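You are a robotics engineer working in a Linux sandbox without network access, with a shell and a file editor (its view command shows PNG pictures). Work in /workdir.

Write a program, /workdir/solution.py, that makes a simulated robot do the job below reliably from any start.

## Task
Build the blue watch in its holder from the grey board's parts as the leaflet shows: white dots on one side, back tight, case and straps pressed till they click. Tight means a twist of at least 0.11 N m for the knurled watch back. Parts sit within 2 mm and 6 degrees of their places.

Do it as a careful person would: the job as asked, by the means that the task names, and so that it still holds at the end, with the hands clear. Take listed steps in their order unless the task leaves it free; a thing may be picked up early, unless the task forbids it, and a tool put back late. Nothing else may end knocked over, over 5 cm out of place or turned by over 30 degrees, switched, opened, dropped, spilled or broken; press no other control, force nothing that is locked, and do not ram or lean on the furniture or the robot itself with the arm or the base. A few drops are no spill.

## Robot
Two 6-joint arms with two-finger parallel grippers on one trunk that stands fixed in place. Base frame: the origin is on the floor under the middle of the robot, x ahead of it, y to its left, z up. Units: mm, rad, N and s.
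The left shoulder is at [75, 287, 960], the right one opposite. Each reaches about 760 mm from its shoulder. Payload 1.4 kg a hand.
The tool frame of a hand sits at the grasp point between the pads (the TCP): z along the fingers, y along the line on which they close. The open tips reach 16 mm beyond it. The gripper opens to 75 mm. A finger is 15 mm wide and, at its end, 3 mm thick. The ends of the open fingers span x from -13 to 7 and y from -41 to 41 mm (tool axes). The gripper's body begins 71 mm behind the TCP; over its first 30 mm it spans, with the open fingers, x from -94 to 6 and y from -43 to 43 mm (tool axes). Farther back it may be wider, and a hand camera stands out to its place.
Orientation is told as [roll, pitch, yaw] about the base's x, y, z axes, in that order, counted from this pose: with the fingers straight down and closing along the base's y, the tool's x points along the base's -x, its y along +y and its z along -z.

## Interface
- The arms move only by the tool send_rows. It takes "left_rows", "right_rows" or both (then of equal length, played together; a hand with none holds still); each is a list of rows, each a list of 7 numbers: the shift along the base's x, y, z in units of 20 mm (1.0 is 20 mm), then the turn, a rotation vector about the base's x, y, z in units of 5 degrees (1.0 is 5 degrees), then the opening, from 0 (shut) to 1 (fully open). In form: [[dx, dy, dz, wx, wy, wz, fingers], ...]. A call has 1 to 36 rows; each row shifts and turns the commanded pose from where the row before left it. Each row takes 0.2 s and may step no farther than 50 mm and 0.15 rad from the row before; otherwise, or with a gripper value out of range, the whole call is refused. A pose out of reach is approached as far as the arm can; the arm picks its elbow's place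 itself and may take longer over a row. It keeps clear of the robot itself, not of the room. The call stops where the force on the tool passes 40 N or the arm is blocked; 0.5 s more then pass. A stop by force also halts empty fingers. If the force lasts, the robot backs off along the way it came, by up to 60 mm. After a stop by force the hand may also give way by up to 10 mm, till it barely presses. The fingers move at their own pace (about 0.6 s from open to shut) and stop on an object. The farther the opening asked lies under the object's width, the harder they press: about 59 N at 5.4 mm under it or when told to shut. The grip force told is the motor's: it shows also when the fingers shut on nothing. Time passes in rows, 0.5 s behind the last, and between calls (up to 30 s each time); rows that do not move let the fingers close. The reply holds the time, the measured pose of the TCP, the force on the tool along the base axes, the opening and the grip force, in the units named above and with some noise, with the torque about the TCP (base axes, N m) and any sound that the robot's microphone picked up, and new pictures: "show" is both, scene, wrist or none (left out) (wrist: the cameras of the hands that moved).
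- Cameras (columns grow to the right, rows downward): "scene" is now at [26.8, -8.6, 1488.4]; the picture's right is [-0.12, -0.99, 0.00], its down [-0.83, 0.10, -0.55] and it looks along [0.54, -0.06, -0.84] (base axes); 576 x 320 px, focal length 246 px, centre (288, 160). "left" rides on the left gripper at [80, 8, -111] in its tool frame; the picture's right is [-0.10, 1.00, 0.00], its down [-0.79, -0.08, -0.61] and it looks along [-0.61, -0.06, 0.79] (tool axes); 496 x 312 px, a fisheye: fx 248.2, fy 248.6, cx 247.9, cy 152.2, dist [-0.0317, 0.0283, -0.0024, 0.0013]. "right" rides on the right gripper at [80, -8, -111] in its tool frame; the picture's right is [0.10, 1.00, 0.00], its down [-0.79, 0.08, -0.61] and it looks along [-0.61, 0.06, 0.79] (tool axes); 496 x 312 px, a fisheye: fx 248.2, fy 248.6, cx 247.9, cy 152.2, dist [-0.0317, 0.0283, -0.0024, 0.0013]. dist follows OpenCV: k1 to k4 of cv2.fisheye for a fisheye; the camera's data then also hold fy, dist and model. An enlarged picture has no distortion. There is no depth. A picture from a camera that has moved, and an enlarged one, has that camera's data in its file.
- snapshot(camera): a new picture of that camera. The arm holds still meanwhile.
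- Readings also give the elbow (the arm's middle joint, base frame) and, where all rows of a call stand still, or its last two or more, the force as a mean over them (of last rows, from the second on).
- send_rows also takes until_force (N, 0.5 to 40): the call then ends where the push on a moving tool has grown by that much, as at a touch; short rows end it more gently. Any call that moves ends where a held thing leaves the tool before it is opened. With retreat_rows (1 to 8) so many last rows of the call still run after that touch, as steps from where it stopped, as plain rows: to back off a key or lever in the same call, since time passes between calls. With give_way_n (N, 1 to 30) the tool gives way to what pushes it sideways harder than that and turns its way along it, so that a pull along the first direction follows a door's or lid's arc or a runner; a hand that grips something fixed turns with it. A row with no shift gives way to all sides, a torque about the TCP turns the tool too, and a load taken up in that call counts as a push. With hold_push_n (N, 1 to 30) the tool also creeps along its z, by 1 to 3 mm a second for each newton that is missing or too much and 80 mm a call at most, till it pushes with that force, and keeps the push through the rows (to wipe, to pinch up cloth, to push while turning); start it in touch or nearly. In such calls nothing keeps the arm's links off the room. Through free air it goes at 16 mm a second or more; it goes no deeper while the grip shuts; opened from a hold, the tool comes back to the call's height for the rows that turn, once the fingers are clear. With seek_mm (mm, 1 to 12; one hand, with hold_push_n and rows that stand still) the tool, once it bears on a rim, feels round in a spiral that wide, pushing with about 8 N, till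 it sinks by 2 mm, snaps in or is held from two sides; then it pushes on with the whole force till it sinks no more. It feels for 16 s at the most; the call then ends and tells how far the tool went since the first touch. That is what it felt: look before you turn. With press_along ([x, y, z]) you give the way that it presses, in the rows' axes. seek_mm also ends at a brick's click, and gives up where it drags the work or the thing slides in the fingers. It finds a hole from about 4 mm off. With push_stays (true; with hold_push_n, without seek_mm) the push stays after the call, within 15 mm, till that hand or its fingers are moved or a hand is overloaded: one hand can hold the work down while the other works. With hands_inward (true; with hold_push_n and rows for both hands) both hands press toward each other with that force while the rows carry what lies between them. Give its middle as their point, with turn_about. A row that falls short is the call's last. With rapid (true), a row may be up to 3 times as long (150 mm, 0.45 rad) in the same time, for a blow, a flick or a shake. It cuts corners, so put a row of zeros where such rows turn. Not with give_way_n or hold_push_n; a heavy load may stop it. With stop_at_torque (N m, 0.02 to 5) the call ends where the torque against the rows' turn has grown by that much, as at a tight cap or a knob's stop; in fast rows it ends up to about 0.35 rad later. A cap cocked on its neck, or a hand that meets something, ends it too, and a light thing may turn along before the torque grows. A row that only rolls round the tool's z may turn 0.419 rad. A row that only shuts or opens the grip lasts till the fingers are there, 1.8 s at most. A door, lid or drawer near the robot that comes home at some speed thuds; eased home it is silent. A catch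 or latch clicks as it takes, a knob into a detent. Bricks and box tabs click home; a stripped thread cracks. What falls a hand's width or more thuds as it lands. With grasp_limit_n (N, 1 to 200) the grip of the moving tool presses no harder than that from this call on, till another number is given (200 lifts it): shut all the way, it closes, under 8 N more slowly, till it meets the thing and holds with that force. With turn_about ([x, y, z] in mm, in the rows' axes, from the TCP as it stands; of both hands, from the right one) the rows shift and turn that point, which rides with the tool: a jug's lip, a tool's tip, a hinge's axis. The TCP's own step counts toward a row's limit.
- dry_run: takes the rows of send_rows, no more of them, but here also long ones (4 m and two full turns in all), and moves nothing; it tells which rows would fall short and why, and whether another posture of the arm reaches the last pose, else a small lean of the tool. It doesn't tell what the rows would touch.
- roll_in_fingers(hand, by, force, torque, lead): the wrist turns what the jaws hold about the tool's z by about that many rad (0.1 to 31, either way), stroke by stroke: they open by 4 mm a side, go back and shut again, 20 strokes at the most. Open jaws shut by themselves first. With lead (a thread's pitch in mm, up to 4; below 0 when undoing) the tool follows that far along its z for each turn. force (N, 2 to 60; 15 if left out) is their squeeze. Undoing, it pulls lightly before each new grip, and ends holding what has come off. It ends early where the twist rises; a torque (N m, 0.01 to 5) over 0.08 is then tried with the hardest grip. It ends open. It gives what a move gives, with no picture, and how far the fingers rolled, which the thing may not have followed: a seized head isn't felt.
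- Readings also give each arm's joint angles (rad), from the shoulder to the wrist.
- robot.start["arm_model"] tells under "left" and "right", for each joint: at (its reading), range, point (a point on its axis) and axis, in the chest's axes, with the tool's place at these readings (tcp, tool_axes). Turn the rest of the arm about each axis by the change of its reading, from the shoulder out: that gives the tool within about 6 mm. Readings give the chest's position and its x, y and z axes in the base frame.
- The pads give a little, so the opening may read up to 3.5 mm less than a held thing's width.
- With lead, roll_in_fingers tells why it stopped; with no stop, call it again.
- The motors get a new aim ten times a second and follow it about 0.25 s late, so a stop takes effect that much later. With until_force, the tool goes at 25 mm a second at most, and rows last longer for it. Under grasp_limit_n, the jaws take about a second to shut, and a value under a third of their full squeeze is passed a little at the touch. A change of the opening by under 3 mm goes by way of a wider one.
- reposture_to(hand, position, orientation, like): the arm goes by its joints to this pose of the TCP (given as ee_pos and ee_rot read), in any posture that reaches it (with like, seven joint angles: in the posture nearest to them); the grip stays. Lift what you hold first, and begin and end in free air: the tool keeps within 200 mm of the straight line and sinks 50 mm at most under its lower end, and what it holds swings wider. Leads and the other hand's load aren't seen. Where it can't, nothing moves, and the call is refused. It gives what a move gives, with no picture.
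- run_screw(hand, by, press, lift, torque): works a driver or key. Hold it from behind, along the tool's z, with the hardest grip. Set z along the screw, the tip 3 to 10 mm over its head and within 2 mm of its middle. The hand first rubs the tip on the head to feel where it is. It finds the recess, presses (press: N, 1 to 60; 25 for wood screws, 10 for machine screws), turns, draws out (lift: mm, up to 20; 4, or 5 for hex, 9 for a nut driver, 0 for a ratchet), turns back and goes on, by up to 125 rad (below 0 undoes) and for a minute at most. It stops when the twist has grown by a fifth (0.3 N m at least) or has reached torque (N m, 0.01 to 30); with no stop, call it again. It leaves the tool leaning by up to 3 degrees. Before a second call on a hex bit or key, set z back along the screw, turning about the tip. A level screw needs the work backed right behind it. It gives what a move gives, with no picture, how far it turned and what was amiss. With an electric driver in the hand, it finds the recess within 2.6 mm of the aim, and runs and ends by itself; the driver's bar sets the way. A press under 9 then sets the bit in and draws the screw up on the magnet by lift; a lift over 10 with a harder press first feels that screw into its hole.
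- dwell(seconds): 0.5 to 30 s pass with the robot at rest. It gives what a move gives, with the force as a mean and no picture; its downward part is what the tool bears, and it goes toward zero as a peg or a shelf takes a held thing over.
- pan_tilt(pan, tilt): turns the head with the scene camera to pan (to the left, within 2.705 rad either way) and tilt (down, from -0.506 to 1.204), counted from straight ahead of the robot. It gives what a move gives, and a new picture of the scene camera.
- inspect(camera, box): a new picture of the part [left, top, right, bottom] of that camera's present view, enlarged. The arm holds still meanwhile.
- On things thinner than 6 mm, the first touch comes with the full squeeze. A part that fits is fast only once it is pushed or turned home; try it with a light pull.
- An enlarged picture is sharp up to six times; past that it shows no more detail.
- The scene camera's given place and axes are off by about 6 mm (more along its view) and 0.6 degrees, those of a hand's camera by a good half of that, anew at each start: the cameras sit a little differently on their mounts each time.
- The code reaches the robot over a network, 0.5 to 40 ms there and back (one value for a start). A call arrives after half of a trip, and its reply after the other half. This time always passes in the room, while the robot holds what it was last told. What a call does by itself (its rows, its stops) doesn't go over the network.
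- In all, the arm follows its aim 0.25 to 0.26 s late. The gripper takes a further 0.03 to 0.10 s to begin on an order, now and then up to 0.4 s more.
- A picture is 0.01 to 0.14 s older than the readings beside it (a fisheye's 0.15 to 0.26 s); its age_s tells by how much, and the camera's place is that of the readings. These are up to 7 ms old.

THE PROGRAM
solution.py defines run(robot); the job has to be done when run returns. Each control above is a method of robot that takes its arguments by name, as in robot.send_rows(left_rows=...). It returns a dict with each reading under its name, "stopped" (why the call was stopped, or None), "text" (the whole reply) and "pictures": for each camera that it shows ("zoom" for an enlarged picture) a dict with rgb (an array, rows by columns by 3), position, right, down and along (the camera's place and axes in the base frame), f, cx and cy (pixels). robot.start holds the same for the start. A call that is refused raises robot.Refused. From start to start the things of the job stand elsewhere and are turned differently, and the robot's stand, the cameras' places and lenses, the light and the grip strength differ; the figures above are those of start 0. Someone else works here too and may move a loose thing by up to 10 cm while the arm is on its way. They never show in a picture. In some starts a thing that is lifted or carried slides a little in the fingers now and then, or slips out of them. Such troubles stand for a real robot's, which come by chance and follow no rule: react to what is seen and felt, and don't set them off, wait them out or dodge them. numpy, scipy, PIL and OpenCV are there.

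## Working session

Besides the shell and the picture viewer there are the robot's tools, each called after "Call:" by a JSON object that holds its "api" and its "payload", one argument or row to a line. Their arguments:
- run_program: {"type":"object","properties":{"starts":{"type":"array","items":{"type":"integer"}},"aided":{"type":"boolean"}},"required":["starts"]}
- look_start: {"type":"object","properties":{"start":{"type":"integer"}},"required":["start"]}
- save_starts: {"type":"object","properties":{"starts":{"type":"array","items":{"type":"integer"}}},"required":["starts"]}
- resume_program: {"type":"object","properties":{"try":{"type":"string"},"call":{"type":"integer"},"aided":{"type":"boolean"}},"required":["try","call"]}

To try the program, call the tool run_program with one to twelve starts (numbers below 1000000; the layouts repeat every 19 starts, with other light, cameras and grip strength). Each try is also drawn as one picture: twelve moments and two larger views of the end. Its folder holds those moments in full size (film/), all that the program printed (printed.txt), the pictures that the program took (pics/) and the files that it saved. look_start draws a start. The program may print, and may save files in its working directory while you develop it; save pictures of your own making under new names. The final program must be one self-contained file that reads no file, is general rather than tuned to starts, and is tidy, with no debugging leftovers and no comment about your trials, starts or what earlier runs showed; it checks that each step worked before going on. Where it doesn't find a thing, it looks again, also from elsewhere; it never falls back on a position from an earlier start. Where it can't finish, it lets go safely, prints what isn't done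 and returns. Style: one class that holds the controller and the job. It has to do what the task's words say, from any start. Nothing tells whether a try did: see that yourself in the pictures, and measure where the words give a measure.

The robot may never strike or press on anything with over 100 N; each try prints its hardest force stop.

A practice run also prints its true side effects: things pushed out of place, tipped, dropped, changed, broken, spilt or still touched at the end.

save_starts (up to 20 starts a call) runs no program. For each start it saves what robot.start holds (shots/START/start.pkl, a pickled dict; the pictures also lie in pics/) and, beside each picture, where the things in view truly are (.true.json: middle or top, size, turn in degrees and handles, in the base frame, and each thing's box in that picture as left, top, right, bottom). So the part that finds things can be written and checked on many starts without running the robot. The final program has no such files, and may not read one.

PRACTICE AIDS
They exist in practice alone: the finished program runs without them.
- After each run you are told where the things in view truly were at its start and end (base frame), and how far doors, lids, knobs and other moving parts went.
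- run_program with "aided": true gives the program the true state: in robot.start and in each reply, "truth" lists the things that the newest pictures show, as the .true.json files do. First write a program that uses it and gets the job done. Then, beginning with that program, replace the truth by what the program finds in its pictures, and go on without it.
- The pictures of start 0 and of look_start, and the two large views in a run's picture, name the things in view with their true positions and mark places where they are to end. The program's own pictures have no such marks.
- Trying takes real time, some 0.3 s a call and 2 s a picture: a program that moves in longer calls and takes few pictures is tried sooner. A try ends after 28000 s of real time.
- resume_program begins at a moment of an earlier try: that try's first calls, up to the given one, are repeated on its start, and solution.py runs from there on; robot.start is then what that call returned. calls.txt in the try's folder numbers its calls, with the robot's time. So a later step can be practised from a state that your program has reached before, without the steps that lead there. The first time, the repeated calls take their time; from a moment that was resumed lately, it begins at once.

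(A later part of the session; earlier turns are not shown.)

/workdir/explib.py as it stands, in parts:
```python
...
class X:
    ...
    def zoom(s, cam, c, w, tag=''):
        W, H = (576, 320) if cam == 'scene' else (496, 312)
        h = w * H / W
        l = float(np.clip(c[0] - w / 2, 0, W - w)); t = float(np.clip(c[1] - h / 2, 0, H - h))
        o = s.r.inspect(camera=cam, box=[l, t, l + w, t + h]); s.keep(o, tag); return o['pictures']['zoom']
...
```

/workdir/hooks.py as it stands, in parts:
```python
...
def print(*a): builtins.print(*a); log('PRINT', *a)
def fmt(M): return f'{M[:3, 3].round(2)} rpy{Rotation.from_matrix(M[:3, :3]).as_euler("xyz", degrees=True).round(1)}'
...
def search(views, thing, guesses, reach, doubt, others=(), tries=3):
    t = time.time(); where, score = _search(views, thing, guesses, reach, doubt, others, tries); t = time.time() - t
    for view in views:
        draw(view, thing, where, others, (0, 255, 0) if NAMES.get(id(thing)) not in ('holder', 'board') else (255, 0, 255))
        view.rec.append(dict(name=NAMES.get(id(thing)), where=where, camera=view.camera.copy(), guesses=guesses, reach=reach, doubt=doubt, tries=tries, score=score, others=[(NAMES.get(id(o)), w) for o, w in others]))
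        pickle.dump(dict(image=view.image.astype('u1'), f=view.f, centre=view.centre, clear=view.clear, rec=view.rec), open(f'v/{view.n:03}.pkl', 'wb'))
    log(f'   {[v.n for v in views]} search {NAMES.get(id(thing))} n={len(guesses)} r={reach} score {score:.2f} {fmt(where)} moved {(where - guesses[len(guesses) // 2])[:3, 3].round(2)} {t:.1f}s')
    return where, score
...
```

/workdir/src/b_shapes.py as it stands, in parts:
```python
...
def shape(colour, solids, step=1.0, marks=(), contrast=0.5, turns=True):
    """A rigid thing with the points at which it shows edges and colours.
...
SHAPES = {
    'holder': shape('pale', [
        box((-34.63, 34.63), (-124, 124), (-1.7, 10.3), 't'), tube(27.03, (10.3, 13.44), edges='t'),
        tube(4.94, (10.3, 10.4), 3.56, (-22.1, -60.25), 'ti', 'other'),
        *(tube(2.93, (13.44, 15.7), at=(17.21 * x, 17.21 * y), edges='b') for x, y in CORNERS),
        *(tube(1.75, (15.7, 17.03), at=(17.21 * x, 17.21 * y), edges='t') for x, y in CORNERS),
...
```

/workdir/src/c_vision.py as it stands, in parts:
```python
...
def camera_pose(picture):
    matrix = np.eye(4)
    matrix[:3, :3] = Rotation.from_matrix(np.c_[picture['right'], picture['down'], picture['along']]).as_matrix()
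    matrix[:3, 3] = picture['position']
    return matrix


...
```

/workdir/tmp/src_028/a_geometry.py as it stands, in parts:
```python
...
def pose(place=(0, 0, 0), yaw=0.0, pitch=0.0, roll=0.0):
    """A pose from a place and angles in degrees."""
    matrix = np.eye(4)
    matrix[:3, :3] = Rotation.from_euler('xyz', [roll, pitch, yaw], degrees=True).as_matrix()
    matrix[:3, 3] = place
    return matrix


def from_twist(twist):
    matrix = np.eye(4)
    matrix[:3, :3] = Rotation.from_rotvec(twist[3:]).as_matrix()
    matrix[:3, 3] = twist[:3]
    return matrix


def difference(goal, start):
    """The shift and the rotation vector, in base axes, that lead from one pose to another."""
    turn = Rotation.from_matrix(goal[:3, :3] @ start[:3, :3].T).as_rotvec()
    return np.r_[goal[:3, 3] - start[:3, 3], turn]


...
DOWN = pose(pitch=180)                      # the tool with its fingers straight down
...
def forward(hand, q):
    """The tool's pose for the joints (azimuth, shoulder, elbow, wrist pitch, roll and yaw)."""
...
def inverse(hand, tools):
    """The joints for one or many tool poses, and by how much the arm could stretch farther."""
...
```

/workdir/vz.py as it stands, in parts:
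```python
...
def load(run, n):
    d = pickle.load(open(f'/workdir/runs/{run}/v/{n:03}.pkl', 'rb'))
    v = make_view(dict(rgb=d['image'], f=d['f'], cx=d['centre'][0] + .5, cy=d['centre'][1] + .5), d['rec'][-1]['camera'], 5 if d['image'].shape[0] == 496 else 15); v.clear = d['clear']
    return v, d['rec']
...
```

```bash
cd /workdir && cat > t8.py <<'E'
from bun import *
from scipy.optimize import least_squares
def reading(rep,hand):
    side, angles = 1 if hand == 'right' else -1, np.delete(rep[hand + '_joint angles'], 2)
    tool = forward(hand, (angles - (0, 0, 0, 0, np.pi / 2, 0)) * (side, 1, 1, 1, -side, -side)); tool[:3, 3] = rep[hand + '_ee_pos']; return tool
def data(run,hand='left',name='holder'):
    st=pickle.load(open(f'shots/{run.split("start")[1]}/start.pkl','rb')); M0=inv(reading(st,hand))@camera_pose(st['pictures'][hand])
    js=[json.load(open(f)) for f in sorted(glob.glob(f'runs/{run}/pics/*zoom.json'))]; out=[]; k=0
    for f in sorted(glob.glob(f'runs/{run}/v/*.pkl')):
        d=pickle.load(open(f,'rb')); r=[r for r in d['rec'] if r['name']==name and 'score' in r]
        if d['image'].shape[0]!=496: continue
        while not (abs(js[k]['f']-d['f'])<.11 and abs(js[k]['cx']-d['centre'][0]-.5)<.11 and abs(js[k]['cy']-d['centre'][1]-.5)<.11): k+=1
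        if r: out.append((camera_pose(js[k])@inv(M0), inv(r[-1]['where'])@r[-1]['camera'], int(f[-7:-4])))
        k+=1
    return M0,out
if __name__=='__main__':
  for run,mt in (('031_start1',(78.85,6.93,-107.98)),('030_start2',(77.19,9.82,-105.71)),('028_start2',(77.35,9.84,-105.99))):
    M0,D=data(run); M0[:3,3]=mt; H0=pose((410,160,781.7))
    def model(kind,x,T):
        q=inverse('left',T)[0]
        if 'J' in kind: q=q+x[9:15]*.01
        if 'S' in kind:
            a2=np.sin(q[1]); a4=np.sin(q[1]+q[2]-.241); a5=np.sin(q[1]+q[2]+q[3]-np.pi)
            q=q+.01*np.array([0,x[15]*(a2+.5*a4-.8),x[16]*(a4-.9),x[17]*a5,x[18]*q[4],0])
        if 'G' in kind: q=q+.01*x[25:31]*(q-np.array([0,.8,1.5,.8,0,0]))
        t=forward('left',q)
        if 'T' in kind: t=t@from_twist(np.r_[x[19:22],x[22:25]*.01])
        return t@M0@from_twist(np.r_[0,0,0,x[6:9]*.01])
    for kind in ('J','T','JT','JS','JG','JSTG'):
        def res(x,full=True):
            H=H0@from_twist(np.r_[x[:3],x[3:6]*.01]); TC=inv(M0)@pose((0,0,16))
            r=np.array([difference(H@C@TC,model(kind,x,T)@TC)*[1,1,1,200,200,200] for T,C,n in D])
            return np.r_[r.ravel(),x[:6]/[1,1,1,.1,.1,.5],x[6:9]/.7,x[9:]/20] if full else r
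        s=least_squares(res,np.zeros(31)); r=res(s.x,False); x=s.x
        print(run,len(D),kind,'rms',np.sqrt((r**2).mean(0)).round(2),'H',x[:3].round(1),'cam',(x[6:9]*.573).round(1),*[f'{k}{(x[a:b]*f).round(1)}' for k,a,b,f in (('J',9,15,.573),('S',15,19,.573),('T',19,22,1),('T',22,25,.573),('G',25,31,1)) if k in kind])
E
python3 t8.py
```

```text
031_start1 14 J rms [1.53 1.72 2.08 1.87 1.43 1.  ] H [ 4.3 -2.2 -1.4] cam [ 0.4 -0.2  0.1] J[-0.4 -2.4  3.5 -5.2 -0.   4.4]
031_start1 14 T rms [1.54 1.16 2.59 5.01 8.24 1.1 ] H [1.3 2.5 0.4] cam [-0. -0. -0.] T[-2.  -3.4 -2.4] T[ 0.5 -0.2 -3.4]
031_start1 14 JT rms [1.26 0.89 1.97 1.66 1.23 1.  ] H [ 4.2 -2.1 -1. ] cam [-0. -0. -0.] J[-0.5 -2.4  4.  -5.8 -0.   2.4] T[-1.8 -1.9 -1.3] T[-0.   0.8 -1.9]
031_start1 14 JS rms [1.16 1.97 1.03 1.38 1.66 1.05] H [ 2.8 -1.4  0.3] cam [ 0.6 -0.1  0. ] J[-0.5 -3.1  3.9 -5.   0.2  4.4] S[ 2.5  0.5 -0.3  0.3]
031_start1 14 JG rms [1.08 1.88 0.97 1.36 1.62 1.29] H [ 2.2 -0.9  0.2] cam [ 0.6 -0.2 -0. ] J[-0.2 -2.4  4.5 -5.2  0.1  4.3] G[ 0.9  3.5 -1.1 -0.7  1.  -0.1]
031_start1 14 JSTG rms [0.61 0.77 1.06 1.11 1.41 1.28] H [ 1.9 -0.7 -0. ] cam [-0. -0. -0.] J[-0.3 -0.5  5.2 -6.   0.1  2.3] S[-4.6  0.8 -2.2  0.2] T[-1.6 -1.7 -1.7] T[ 0.   0.9 -1.9] G[ 0.9 11.9 -0.8  2.4  0.4 -0.1]
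030_start2 67 J rms [0.83 1.38 0.59 0.77 1.23 0.79] H [-0.9  2.   0.3] cam [-0.4 -0.3 -1. ] J[ 0.1  1.4 -2.   2.5  2.3 -1.8]
030_start2 67 T rms [0.78 1.33 0.92 2.13 2.39 1.01] H [-2.  -3.4 -1.2] cam [ 0. -0. -0.] T[1.8 1.4 0.4] T[1.2 1.8 0.7]
030_start2 67 JT rms [0.7  1.24 0.61 0.76 1.2  0.8 ] H [ 0.6  1.6 -0.6] cam [ 0. -0. -0.] J[-0.2  1.5 -2.9  3.4  2.6 -0.5] T[1.  0.2 3.6] T[ 1.  -0.6  0.5]
030_start2 67 JS rms [0.89 1.3  0.57 0.73 1.22 0.82] H [-0.3  1.9  0.3] cam [-0.4 -0.4 -1. ] J[ 0.1  1.5 -2.2  2.5  2.3 -1.8] S[-0.1  0.3  0.7  0.8]
030_start2 67 JG rms [0.88 1.24 0.59 0.76 1.25 0.49] H [-1.1  2.4  0.4] cam [-0.3 -0.5 -1. ] J[ 0.6  1.3 -1.8  2.3  2.3 -2.3] G[ 1.6  0.2  0.1  0.3  2.1 -0.7]
030_start2 67 JSTG rms [0.74 1.09 0.51 0.71 1.2  0.43] H [-0.5  1.9  0.1] cam [ 0. -0. -0.] J[ 0.4 -1.6 -3.6  4.5  2.5 -0.6] S[8.  4.1 3.5 0.2] T[ 2.1 -0.1  7.2] T[ 1.1 -0.4  0.7] G[ 2.7 -8.9  2.5 -3.9  0.4 -0.8]
028_start2 42 J rms [1.07 1.26 1.2  0.67 1.27 0.57] H [-3.   2.4  0.3] cam [ 0.   0.  -0.4] J[-0.   1.  -1.5  2.5  1.7 -1.3]
028_start2 42 T rms [1.22 1.25 1.71 3.21 2.04 0.98] H [-0.9 -4.1 -2. ] cam [ 0.  0. -0.] T[0.6 1.3 2.5] T[0.5 1.3 0.3]
028_start2 42 JT rms [1.08 1.07 1.23 0.65 1.27 0.57] H [-1.8  1.9  0.2] cam [ 0. -0.  0.] J[ 0.   0.9 -2.2  3.2  1.7 -0.5] T[0.2 0.5 3.6] T[0.3 0.1 0.4]
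028_start2 42 JS rms [1.11 1.09 1.19 0.55 1.2  0.61] H [-2.5  2.1  0.4] cam [ 0.1 -0.  -0.5] J[-0.   1.  -1.6  2.5  1.8 -1.2] S[0.1 1.4 0.6 0.7]
028_start2 42 JG rms [1.08 1.08 1.28 0.54 1.17 0.66] H [-1.8  1.8  0.3] cam [ 0.1 -0.  -0.4] J[-0.2  1.4 -2.   2.6  1.7 -1.2] G[-0.8  0.8  1.   1.8  0.9  0. ]
028_start2 42 JSTG rms [1.11 1.14 1.15 0.47 1.07 0.6 ] H [-1.   1.4  0.4] cam [ 0. -0.  0.] J[-0.  -1.  -3.2  3.8  1.7 -0.4] S[6.8 7.  4.5 0.2] T[0.6 0.3 3.4] T[0.3 0.2 0.4] G[ 0.  -7.3  4.3 -3.5  0.3  0. ]
```

```bash
cd /workdir && cat > t9.py <<'E'
from t8 import *
M0,D=data('031_start1'); M0[:3,3]=(78.85,6.93,-107.98)
for Hn,H in (('scene',pose((405.82,154.84,781.7),.5)),('true',pose((410,160,781.7)))):
  print(Hn)
  for T,C,n in D:
    q=inverse('left',T)[0]; off=inverse('left',H@C@inv(M0))[0]-q
    print(n,np.degrees(q).round(0),np.degrees(off).round(1),(difference(H@C@inv(M0),T)*[1,1,1,57,57,57]).round(1))
js=sorted(glob.glob('runs/032_start1/pics/*zoom.json')); T=camera_pose(json.load(open(js[-1])))@inv(data('031_start1')[0])
q=inverse('left',T)[0]; print('bezel',np.degrees(q),inverse('left',T)[1],fmt(T@DOWN))
for off in ((-1.88,-4.68,4.83,-4.41,1.23,6.05),(-0.4,-2.4,3.5,-5.2,0,4.4)): print(fmt(forward('left',q+np.radians(off))@DOWN))
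v,rec=load('032_start1',6); r=rec[-1]; w=r['where']
for k in range(5): w,sc=search([v],SHAPES['bezel'],[w],5,(20,20,20,5,5,5),[],2); print(fmt(w),sc)
print(fmt(v.camera))
E
python3 t9.py
```

```text
scene
2 [-17.  11. 110.  44. -14. -42.] [-2.  -4.7  4.9 -4.4  1.3  5.9] [-10.3  -8.7   4.9  -1.3  -2.6   3.9]
12 [-28.  29. 106.  49.  -1. -65.] [-2.2 -3.7  5.8 -6.4  0.4  6.4] [-10.9  -9.5  -1.6  -1.5  -3.9   4.1]
13 [ -9.  19. 118.  41. -30. -83.] [-1.7 -4.9  6.2 -6.6  0.6  5.9] [-9.7 -7.   2.3 -0.3 -2.4  3.4]
14 [-20.  16. 123.  27.  -8. -28.] [-1.8 -3.6  4.5 -5.   0.6  5.6] [-7.3 -9.9  2.5 -2.  -2.7  3.7]
15 [-25.  15. 124.  27.   9.  20.] [-1.2 -3.2  3.8 -4.  -0.3  5.1] [ -4.4 -10.    2.4  -3.3  -3.1   3.6]
16 [-28.  24. 112.  48.  21.  84.] [-1.3 -3.6  4.8 -4.8 -0.5  5.6] [-2.8 -8.7  0.9 -3.  -4.7  4. ]
17 [-10.  23. 117.  43.  -9.  91.] [-0.4 -4.8  6.5 -6.7 -0.8  4.4] [-3.  -3.9  2.8 -1.5 -4.1  3.9]
18 [-31.  32. 100.  65.  23. 114.] [-1.3 -3.9  5.6 -5.7 -0.8  5.7] [-2.3 -7.8 -1.3 -2.7 -5.5  4. ]
19 [-43.  43.  82.  59.   0. -51.] [-2.6 -2.2  4.3 -5.2  1.9  7.5] [-11.9 -10.7  -3.   -0.7  -3.8   4.8]
20 [-29.  22. 113.  31. -27. -63.] [-2.5 -3.7  4.7 -5.5  1.7  6.4] [-11.2  -9.1   4.4  -0.8  -1.5   3.5]
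21 [-37.  26. 110.  29.  -4. -11.] [-2.1 -2.5  3.4 -4.1  1.1  6.1] [ -9.2 -11.9   2.8  -2.3  -1.8   4. ]
22 [-41.  27. 108.  34.  13.  36.] [-1.6 -2.1  3.3 -4.2  0.2  5.6] [ -5.3 -12.6   1.2  -3.7  -2.4   3.8]
23 [-43.  37.  90.  61.  20. 100.] [-1.4 -2.9  5.1 -5.6 -0.3  5.9] [-3.3 -9.9 -2.1 -3.5 -4.1  4.1]
24 [-28.  28. 108.  43.  -9. 110.] [-1.5 -4.5  6.9 -7.9 -0.1  5.3] [-4.4 -7.3  3.4 -2.7 -3.8  3.7]
true
2 [-17.  11. 110.  44. -14. -42.] [-0.8 -4.1  4.2 -3.9  0.8  4.2] [-5.9 -3.3  4.9 -1.3 -2.6  3.4]
12 [-28.  29. 106.  49.  -1. -65.] [-1.1 -3.6  5.6 -6.3  0.4  4.8] [-6.6 -3.9 -1.6 -1.5 -3.9  3.6]
13 [ -9.  19. 118.  41. -30. -83.] [-0.5 -4.   4.9 -5.4  0.4  3.9] [-5.1 -1.4  2.3 -0.3 -2.4  2.9]
14 [-20.  16. 123.  27.  -8. -28.] [-0.4 -3.1  3.9 -4.6  0.   3.8] [-2.9 -4.2  2.5 -2.  -2.7  3.2]
15 [-25.  15. 124.  27.   9.  20.] [ 0.2 -3.   3.6 -4.3 -0.9  3.3] [-0.1 -4.3  2.4 -3.3 -3.1  3.1]
16 [-28.  24. 112.  48.  21.  84.] [-0.  -3.6  4.8 -5.5 -0.5  3.7] [ 1.4 -3.   0.9 -3.  -4.6  3.5]
17 [-10.  23. 117.  43.  -9.  91.] [ 0.7 -4.   5.4 -6.1 -0.8  2.7] [ 1.4  1.7  2.8 -1.5 -4.1  3.4]
18 [-31.  32. 100.  65.  23. 114.] [-0.2 -4.   5.7 -6.4 -0.4  4. ] [ 1.8 -2.2 -1.3 -2.7 -5.5  3.5]
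19 [-43.  43.  82.  59.   0. -51.] [-1.8 -2.6  5.1 -5.6  1.9  6.2] [-8.7 -5.1 -3.  -0.7 -3.8  4.3]
20 [-29.  22. 113.  31. -27. -63.] [-1.3 -3.4  4.2 -4.6  1.2  4.6] [-7.7 -3.5  4.4 -0.8 -1.5  3. ]
21 [-37.  26. 110.  29.  -4. -11.] [-1.  -2.6  3.6 -4.1  0.6  4.6] [-5.8 -6.2  2.8 -2.4 -1.7  3.5]
22 [-41.  27. 108.  34.  13.  36.] [-0.5 -2.5  3.8 -4.7 -0.2  4.1] [-2.1 -6.9  1.2 -3.7 -2.4  3.3]
23 [-43.  37.  90.  61.  20. 100.] [-0.5 -3.4  5.9 -6.4 -0.2  4.4] [-0.1 -4.2 -2.1 -3.5 -4.1  3.6]
24 [-28.  28. 108.  43.  -9. 110.] [-0.3 -4.3  6.6 -7.6 -0.3  3.6] [-1.1 -1.7  3.4 -2.7 -3.8  3.2]
bezel [-35.03  63.53  40.92  55.02  -3.58 -12.1 ] 14.3722888884148 [511.85 -18.16 834.42] rpy[  1.  -20.8 -48. ]
[505.83 -37.57 856.47] rpy[  0.5 -24.9 -43.6]
[516.84 -30.52 843.09] rpy[ -0.  -24.9 -43.9]
[516.06 -53.57 811.93] rpy[3.6 2.4 1.6] 1.569283090531826
[516.06 -53.56 811.93] rpy[3.6 2.4 1.6] 1.5695029124617577
[516.06 -53.57 811.93] rpy[3.6 2.4 1.6] 1.5692780241370201
[516.06 -53.56 811.93] rpy[3.6 2.4 1.6] 1.5694160759449005
[516.06 -53.56 811.93] rpy[3.7 2.4 1.6] 1.5695247277617455
[425.59  47.33 921.01] rpy[117.4  -2.8  41.2]
```

```bash
cd /workdir && cat > t9.py <<'E'
from t8 import *
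def Rz(q): return pose(yaw=np.degrees(q[0]))[:3,:3]
for run,mt,H in (('031_start1',(78.85,6.93,-107.98),pose((405.82,154.84,781.7),.5)),('030_start2',(77.19,9.82,-105.71),pose((409.86,158.29,781.4),-.1)),('028_start2',(77.35,9.84,-105.99),pose((409.86,158.29,781.4),-.1))):
  M0,D=data(run); M0[:3,3]=mt
  Q=[inverse('left',T)[0] for T,C,n in D]; X=[H@C@inv(M0) for T,C,n in D]
  def wrist(q,x):
      o=np.zeros(6)
      for k in range(4):
          t=forward('left',q+o); J=np.array([difference(forward('left',q+o+s),t)[3:]*1000 for s in np.eye(6)[3:]/1000]).T; o[3:]+=np.linalg.solve(J,difference(x,t)[3:])
      return o
  for kind in ('J','H','H7','H7az','H67az','half'):
    E=[]
    for i in range(len(D)):
      o=inverse('left',X[i])[0]-Q[i]; w=wrist(Q[i],X[i]); m={'H':np.zeros(6),'H67az':np.r_[0,0,0,0,1,1]}.get(kind,np.eye(6)[5])
      d=X[i][:3,3]-forward('left',Q[i]+w*m)[:3,3]
      for j in range(len(D)):
        if np.abs(Q[i]-Q[j]).max()<.3: continue
        if kind=='J': p=forward('left',Q[j]+o)
        else:
            p=forward('left',Q[j]+w); p[:3,3]=forward('left',Q[j]+w*m)[:3,3]+(Rz(Q[j])@Rz(Q[i]).T@d if 'az' in kind else d)
            if kind=='half': p[:3,3]=(p[:3,3]+forward('left',Q[j]+o)[:3,3])/2
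        E.append(difference(X[j],p)*[1,1,1,57,57,57])
    E=np.array(E); print(run,kind,np.sqrt((E**2).mean(0)).round(1),np.abs(E).max(0).round(1))
E
python3 t9.py; grep -h -A2 "^take" runs/0{28,29,30,31}*/dev.txt | grep -E "^take|r=25" | cut -c1-130
```

```text
031_start1 J [2.4 2.5 4.4 1.2 1.2 0.5] [ 6.1  7.6 14.5  3.2  2.8  1.5]
031_start1 H [5.2 3.1 3.6 1.2 0.8 0.5] [9.6 8.8 7.9 3.2 1.7 1.7]
031_start1 H7 [1.8 2.6 3.6 1.2 0.8 0.5] [4.6 7.3 8.  3.2 1.7 1.7]
031_start1 H7az [2.7 4.  3.6 1.2 0.8 0.5] [ 7.1 11.1  8.   3.2  1.7  1.7]
031_start1 H67az [2.7 4.  3.8 1.2 0.8 0.5] [ 7.1 11.1 10.   3.2  1.7  1.7]
031_start1 half [1.7 2.5 3.8 1.2 0.8 0.5] [ 4.5  6.9 11.3  3.2  1.7  1.7]
030_start2 J [2.1 2.2 1.7 0.4 1.2 0.4] [4.4 6.2 4.8 1.  2.4 1.1]
030_start2 H [1.9 2.  2.6 0.4 1.1 0.4] [3.5 6.  4.2 1.1 2.2 1.1]
030_start2 H7 [1.8 2.1 2.6 0.4 1.1 0.4] [3.5 6.  4.2 1.1 2.2 1.1]
030_start2 H7az [1.6 2.3 2.6 0.4 1.1 0.4] [3.2 6.4 4.2 1.1 2.2 1.1]
030_start2 H67az [1.7 2.2 1.2 0.4 1.1 0.4] [3.4 6.3 2.8 1.1 2.2 1.1]
030_start2 half [1.9 2.1 2.  0.4 1.1 0.4] [3.8 6.1 3.8 1.1 2.2 1.1]
028_start2 J [1.9 2.4 1.9 0.4 0.8 0.2] [7.  8.3 8.7 0.9 2.  0.7]
028_start2 H [1.9 2.3 2.6 0.4 0.7 0.2] [6.2 7.5 8.6 1.  1.8 0.6]
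028_start2 H7 [1.8 2.2 2.6 0.4 0.7 0.2] [6.3 7.5 8.6 1.  1.8 0.6]
028_start2 H7az [1.7 2.4 2.6 0.4 0.7 0.2] [6.7 7.7 8.6 1.  1.8 0.6]
028_start2 H67az [1.8 2.3 1.7 0.4 0.7 0.2] [6.7 7.6 8.4 1.  1.8 0.6]
028_start2 half [1.8 2.3 2.  0.4 0.7 0.2] [6.6 7.9 8.6 1.  1.8 0.6]
take left bezel @call 13 t=34.5
   [5] search bezel n=5 r=25 score 1.94 [508.17 -44.43 792.54] rpy[-0.7 -0.8  0.3] moved [-1.21 -7.1  -0.82] 0.9s
take right case @call 63 t=101.5
   [11] search case n=35 r=25 score 1.87 [ 483.   -367.83  788.09] rpy[ -1.2  -0.1 -69. ] moved [ 6.93 -1.6   8.09] 2.8s
take left case @call 91 t=147.9
   [13] search case n=35 r=25 score 1.90 [329.07  38.02 779.46] rpy[ -0.4   0.2 -17.7] moved [-6.89 -1.23 -0.54] 3.7s
take right display @call 142 t=212.4
   [22] search display n=35 r=25 score 2.14 [ 516.08 -202.33  793.21] rpy[-0.9 -0.3 -0.1] moved [ 6.69  1.96 -0.17] 2.2s
take left display @call 171 t=261.0
   [24] search display n=35 r=25 score 1.96 [329.65  35.4  779.35] rpy[ 1.1  0.2 74.7] moved [-4.3  -4.17 -0.65] 1.8s
take left ring @call 210 t=306.3
   [31] search ring n=5 r=25 score 1.93 [438.65 -41.5  791.89] rpy[0.5 0.3 0.3] moved [-6.24 -4.09 -1.49] 0.6s
take left back @call 239 t=342.1
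   [37] search back n=5 r=25 score 1.50 [ 437.35 -117.45  792.31] rpy[0.2 0.8 0.3] moved [-5.07 -6.07 -1.06] 1.0s
take right buckle strap @call 388 t=681.8
   [59] search buckle strap n=35 r=25 score 1.98 [ 443.97 -163.47  792.55] rpy[-2.2  0.3  0.8] moved [ 0.32 -3.01 -0.83] 3.0s
take left buckle strap @call 419 t=732.9
   [61] search buckle strap n=35 r=25 score 1.98 [334.8  114.42 783.17] rpy[ 0.7  0.3 -0.8] moved [-1.78 -1.75  3.17] 3.7s
take left bezel @call 16 t=36.2
   [6] search bezel n=5 r=25 score 1.93 [506.38 -48.6  795.8 ] rpy[-1.  -1.1  0.3] moved [ -2.92 -11.19   2.44] 0.4s
take right case @call 68 t=112.4
   [14] search case n=35 r=25 score 1.90 [ 482.25 -367.77  786.98] rpy[ -1.6  -0.1 -68.7] moved [ 6.13 -1.52  6.98] 1.9s
take left case @call 98 t=165.9
   [17] search case n=35 r=25 score 1.94 [334.91  58.06 782.29] rpy[ 0.5  0.5 15.8] moved [-6.37 -3.15  2.29] 1.7s
take right display @call 154 t=238.7
   [25] search display n=35 r=25 score 2.05 [ 514.52 -206.34  794.11] rpy[-1.3  0.1  0. ] moved [ 5.15 -2.01  0.73] 1.3s
take left display @call 188 t=301.3
   [28] search display n=35 r=25 score 2.00 [335.66  73.93 781.89] rpy[ 1.   0.7 44.4] moved [-7.61 -8.37  1.89] 1.2s
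take left display @call 225 t=347.3
   [34] search display n=35 r=25 score 1.72 [410.51 161.71 799.58] rpy[-3.4  4.8  0.1] moved [0.45 2.45 0.43] 1.3s
take left bezel @call 18 t=37.0
   [6] search bezel n=5 r=25 score 1.94 [506.4  -48.63 795.18] rpy[-1.  -1.   0.4] moved [ -2.97 -11.43   1.79] 0.6s
take right case @call 71 t=109.8
   [13] search case n=35 r=25 score 1.90 [ 482.14 -368.32  786.78] rpy[ -1.4  -0.2 -69. ] moved [ 6.04 -2.15  6.78] 1.4s
take left case @call 104 t=165.1
   [16] search case n=35 r=25 score 1.93 [333.73  59.13 782.16] rpy[ 0.5  0.6 15.8] moved [-8.07 -2.51  2.16] 2.0s
take right display @call 184 t=259.0
   [29] search display n=35 r=25 score 2.06 [ 514.65 -207.06  793.58] rpy[-1.3  0.2 -0. ] moved [ 5.22 -2.85  0.17] 1.1s
take left display @call 219 t=321.2
   [32] search display n=35 r=25 score 1.98 [336.68  76.18 782.87] rpy[ 1.   0.7 44.9] moved [-5.87 -5.82  2.87] 1.3s
take left ring @call 304 t=412.1
   [44] search ring n=5 r=25 score 1.94 [437.37 -39.63 793.64] rpy[0.7 0.5 0.3] moved [-6.27 -2.36  0.24] 0.4s
take left back @call 338 t=456.4
   [50] search back n=5 r=25 score 1.55 [ 436.75 -119.11  793.26] rpy[-0.8  0.2  0.3] moved [-5.73 -8.36 -0.13] 0.3s
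take right buckle strap @call 468 t=780.3
   [63] search buckle strap n=35 r=25 score 1.98 [ 444.05 -164.07  792.82] rpy[-2.   0.6  0.8] moved [ 0.46 -3.83 -0.59] 1.4s
take left buckle strap @call 505 t=837.3
   [66] search buckle strap n=35 r=25 score 2.01 [340.11 114.99 784.08] rpy[ 1.6  0.9 -1.1] moved [-3.29 -2.01  4.08] 1.9s
take right holed strap @call 570 t=918.1
   [78] search holed strap n=35 r=25 score 2.15 [ 390.76 -104.74  789.99] rpy[-1.9  0.9  0.8] moved [-3.45 -3.6  -3.4 ] 1.1s
take left holed strap @call 608 t=975.7
   [81] search holed strap n=35 r=25 score 2.13 [343.6  186.47 785.14] rpy[-0.3  0.5 -0.8] moved [1.32 2.32 5.14] 3.1s
take right holed strap @call 17 t=37.2
   [6] search holed strap n=35 r=25 score 2.14 [ 393.64 -105.77  795.35] rpy[-0.6 -0.9  1.8] moved [1.35 1.98 1.12] 2.2s
take right buckle strap @call 53 t=96.8
   [9] search buckle strap n=35 r=25 score 1.99 [ 443.9  -168.5   792.95] rpy[-1.2 -0.5  1.6] moved [-0.67 -2.19 -1.22] 1.6s
```

```bash
cd /workdir && ls && wc -l src/*.py && cat mk.sh
```

```text
__pycache__
bun.py
cal_fing.py
cal_fing2.py
cal_h2.py
cal_h3.py
cal_holder.py
cal_p2.py
cal_p3.py
cal_parts.py
d.sh
dev.py
devv.py
e1.py
e10.py
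e11.py
e12.py
e13.py
e2.py
e3.py
e4.py
e5.py
e6.py
e7.py
e8.py
e9.py
eng.py
explib.py
hooks.py
j.sh
kin.py
mk.sh
models.py
mont.py
pics
runs
shots
solution.py
src
start0
t1.py
t2.py
t3.py
t4.py
t5.py
t6.py
t7.py
t8.py
t9.py
t_col.py
t_col2.py
t_scene.py
tmp
v.py
vz.py
x0.py
x1.py
x2.py
x3.py
x4.py
x5.py
x6.py
x7.py
x8.py
xl.py
ylib.py
  104 src/a_geometry.py
  165 src/b_shapes.py
  217 src/c_vision.py
  680 src/d_job.py
 1166 total
#!/bin/bash
# ./mk.sh x.py : dev build ; ./mk.sh : final build
cd /workdir
if [ -n "$1" ]; then cat src/[a-z]_*.py hooks.py "$1" > solution.py; else cat src/[a-z]_*.py > solution.py; fi
python3 -m py_compile solution.py
```

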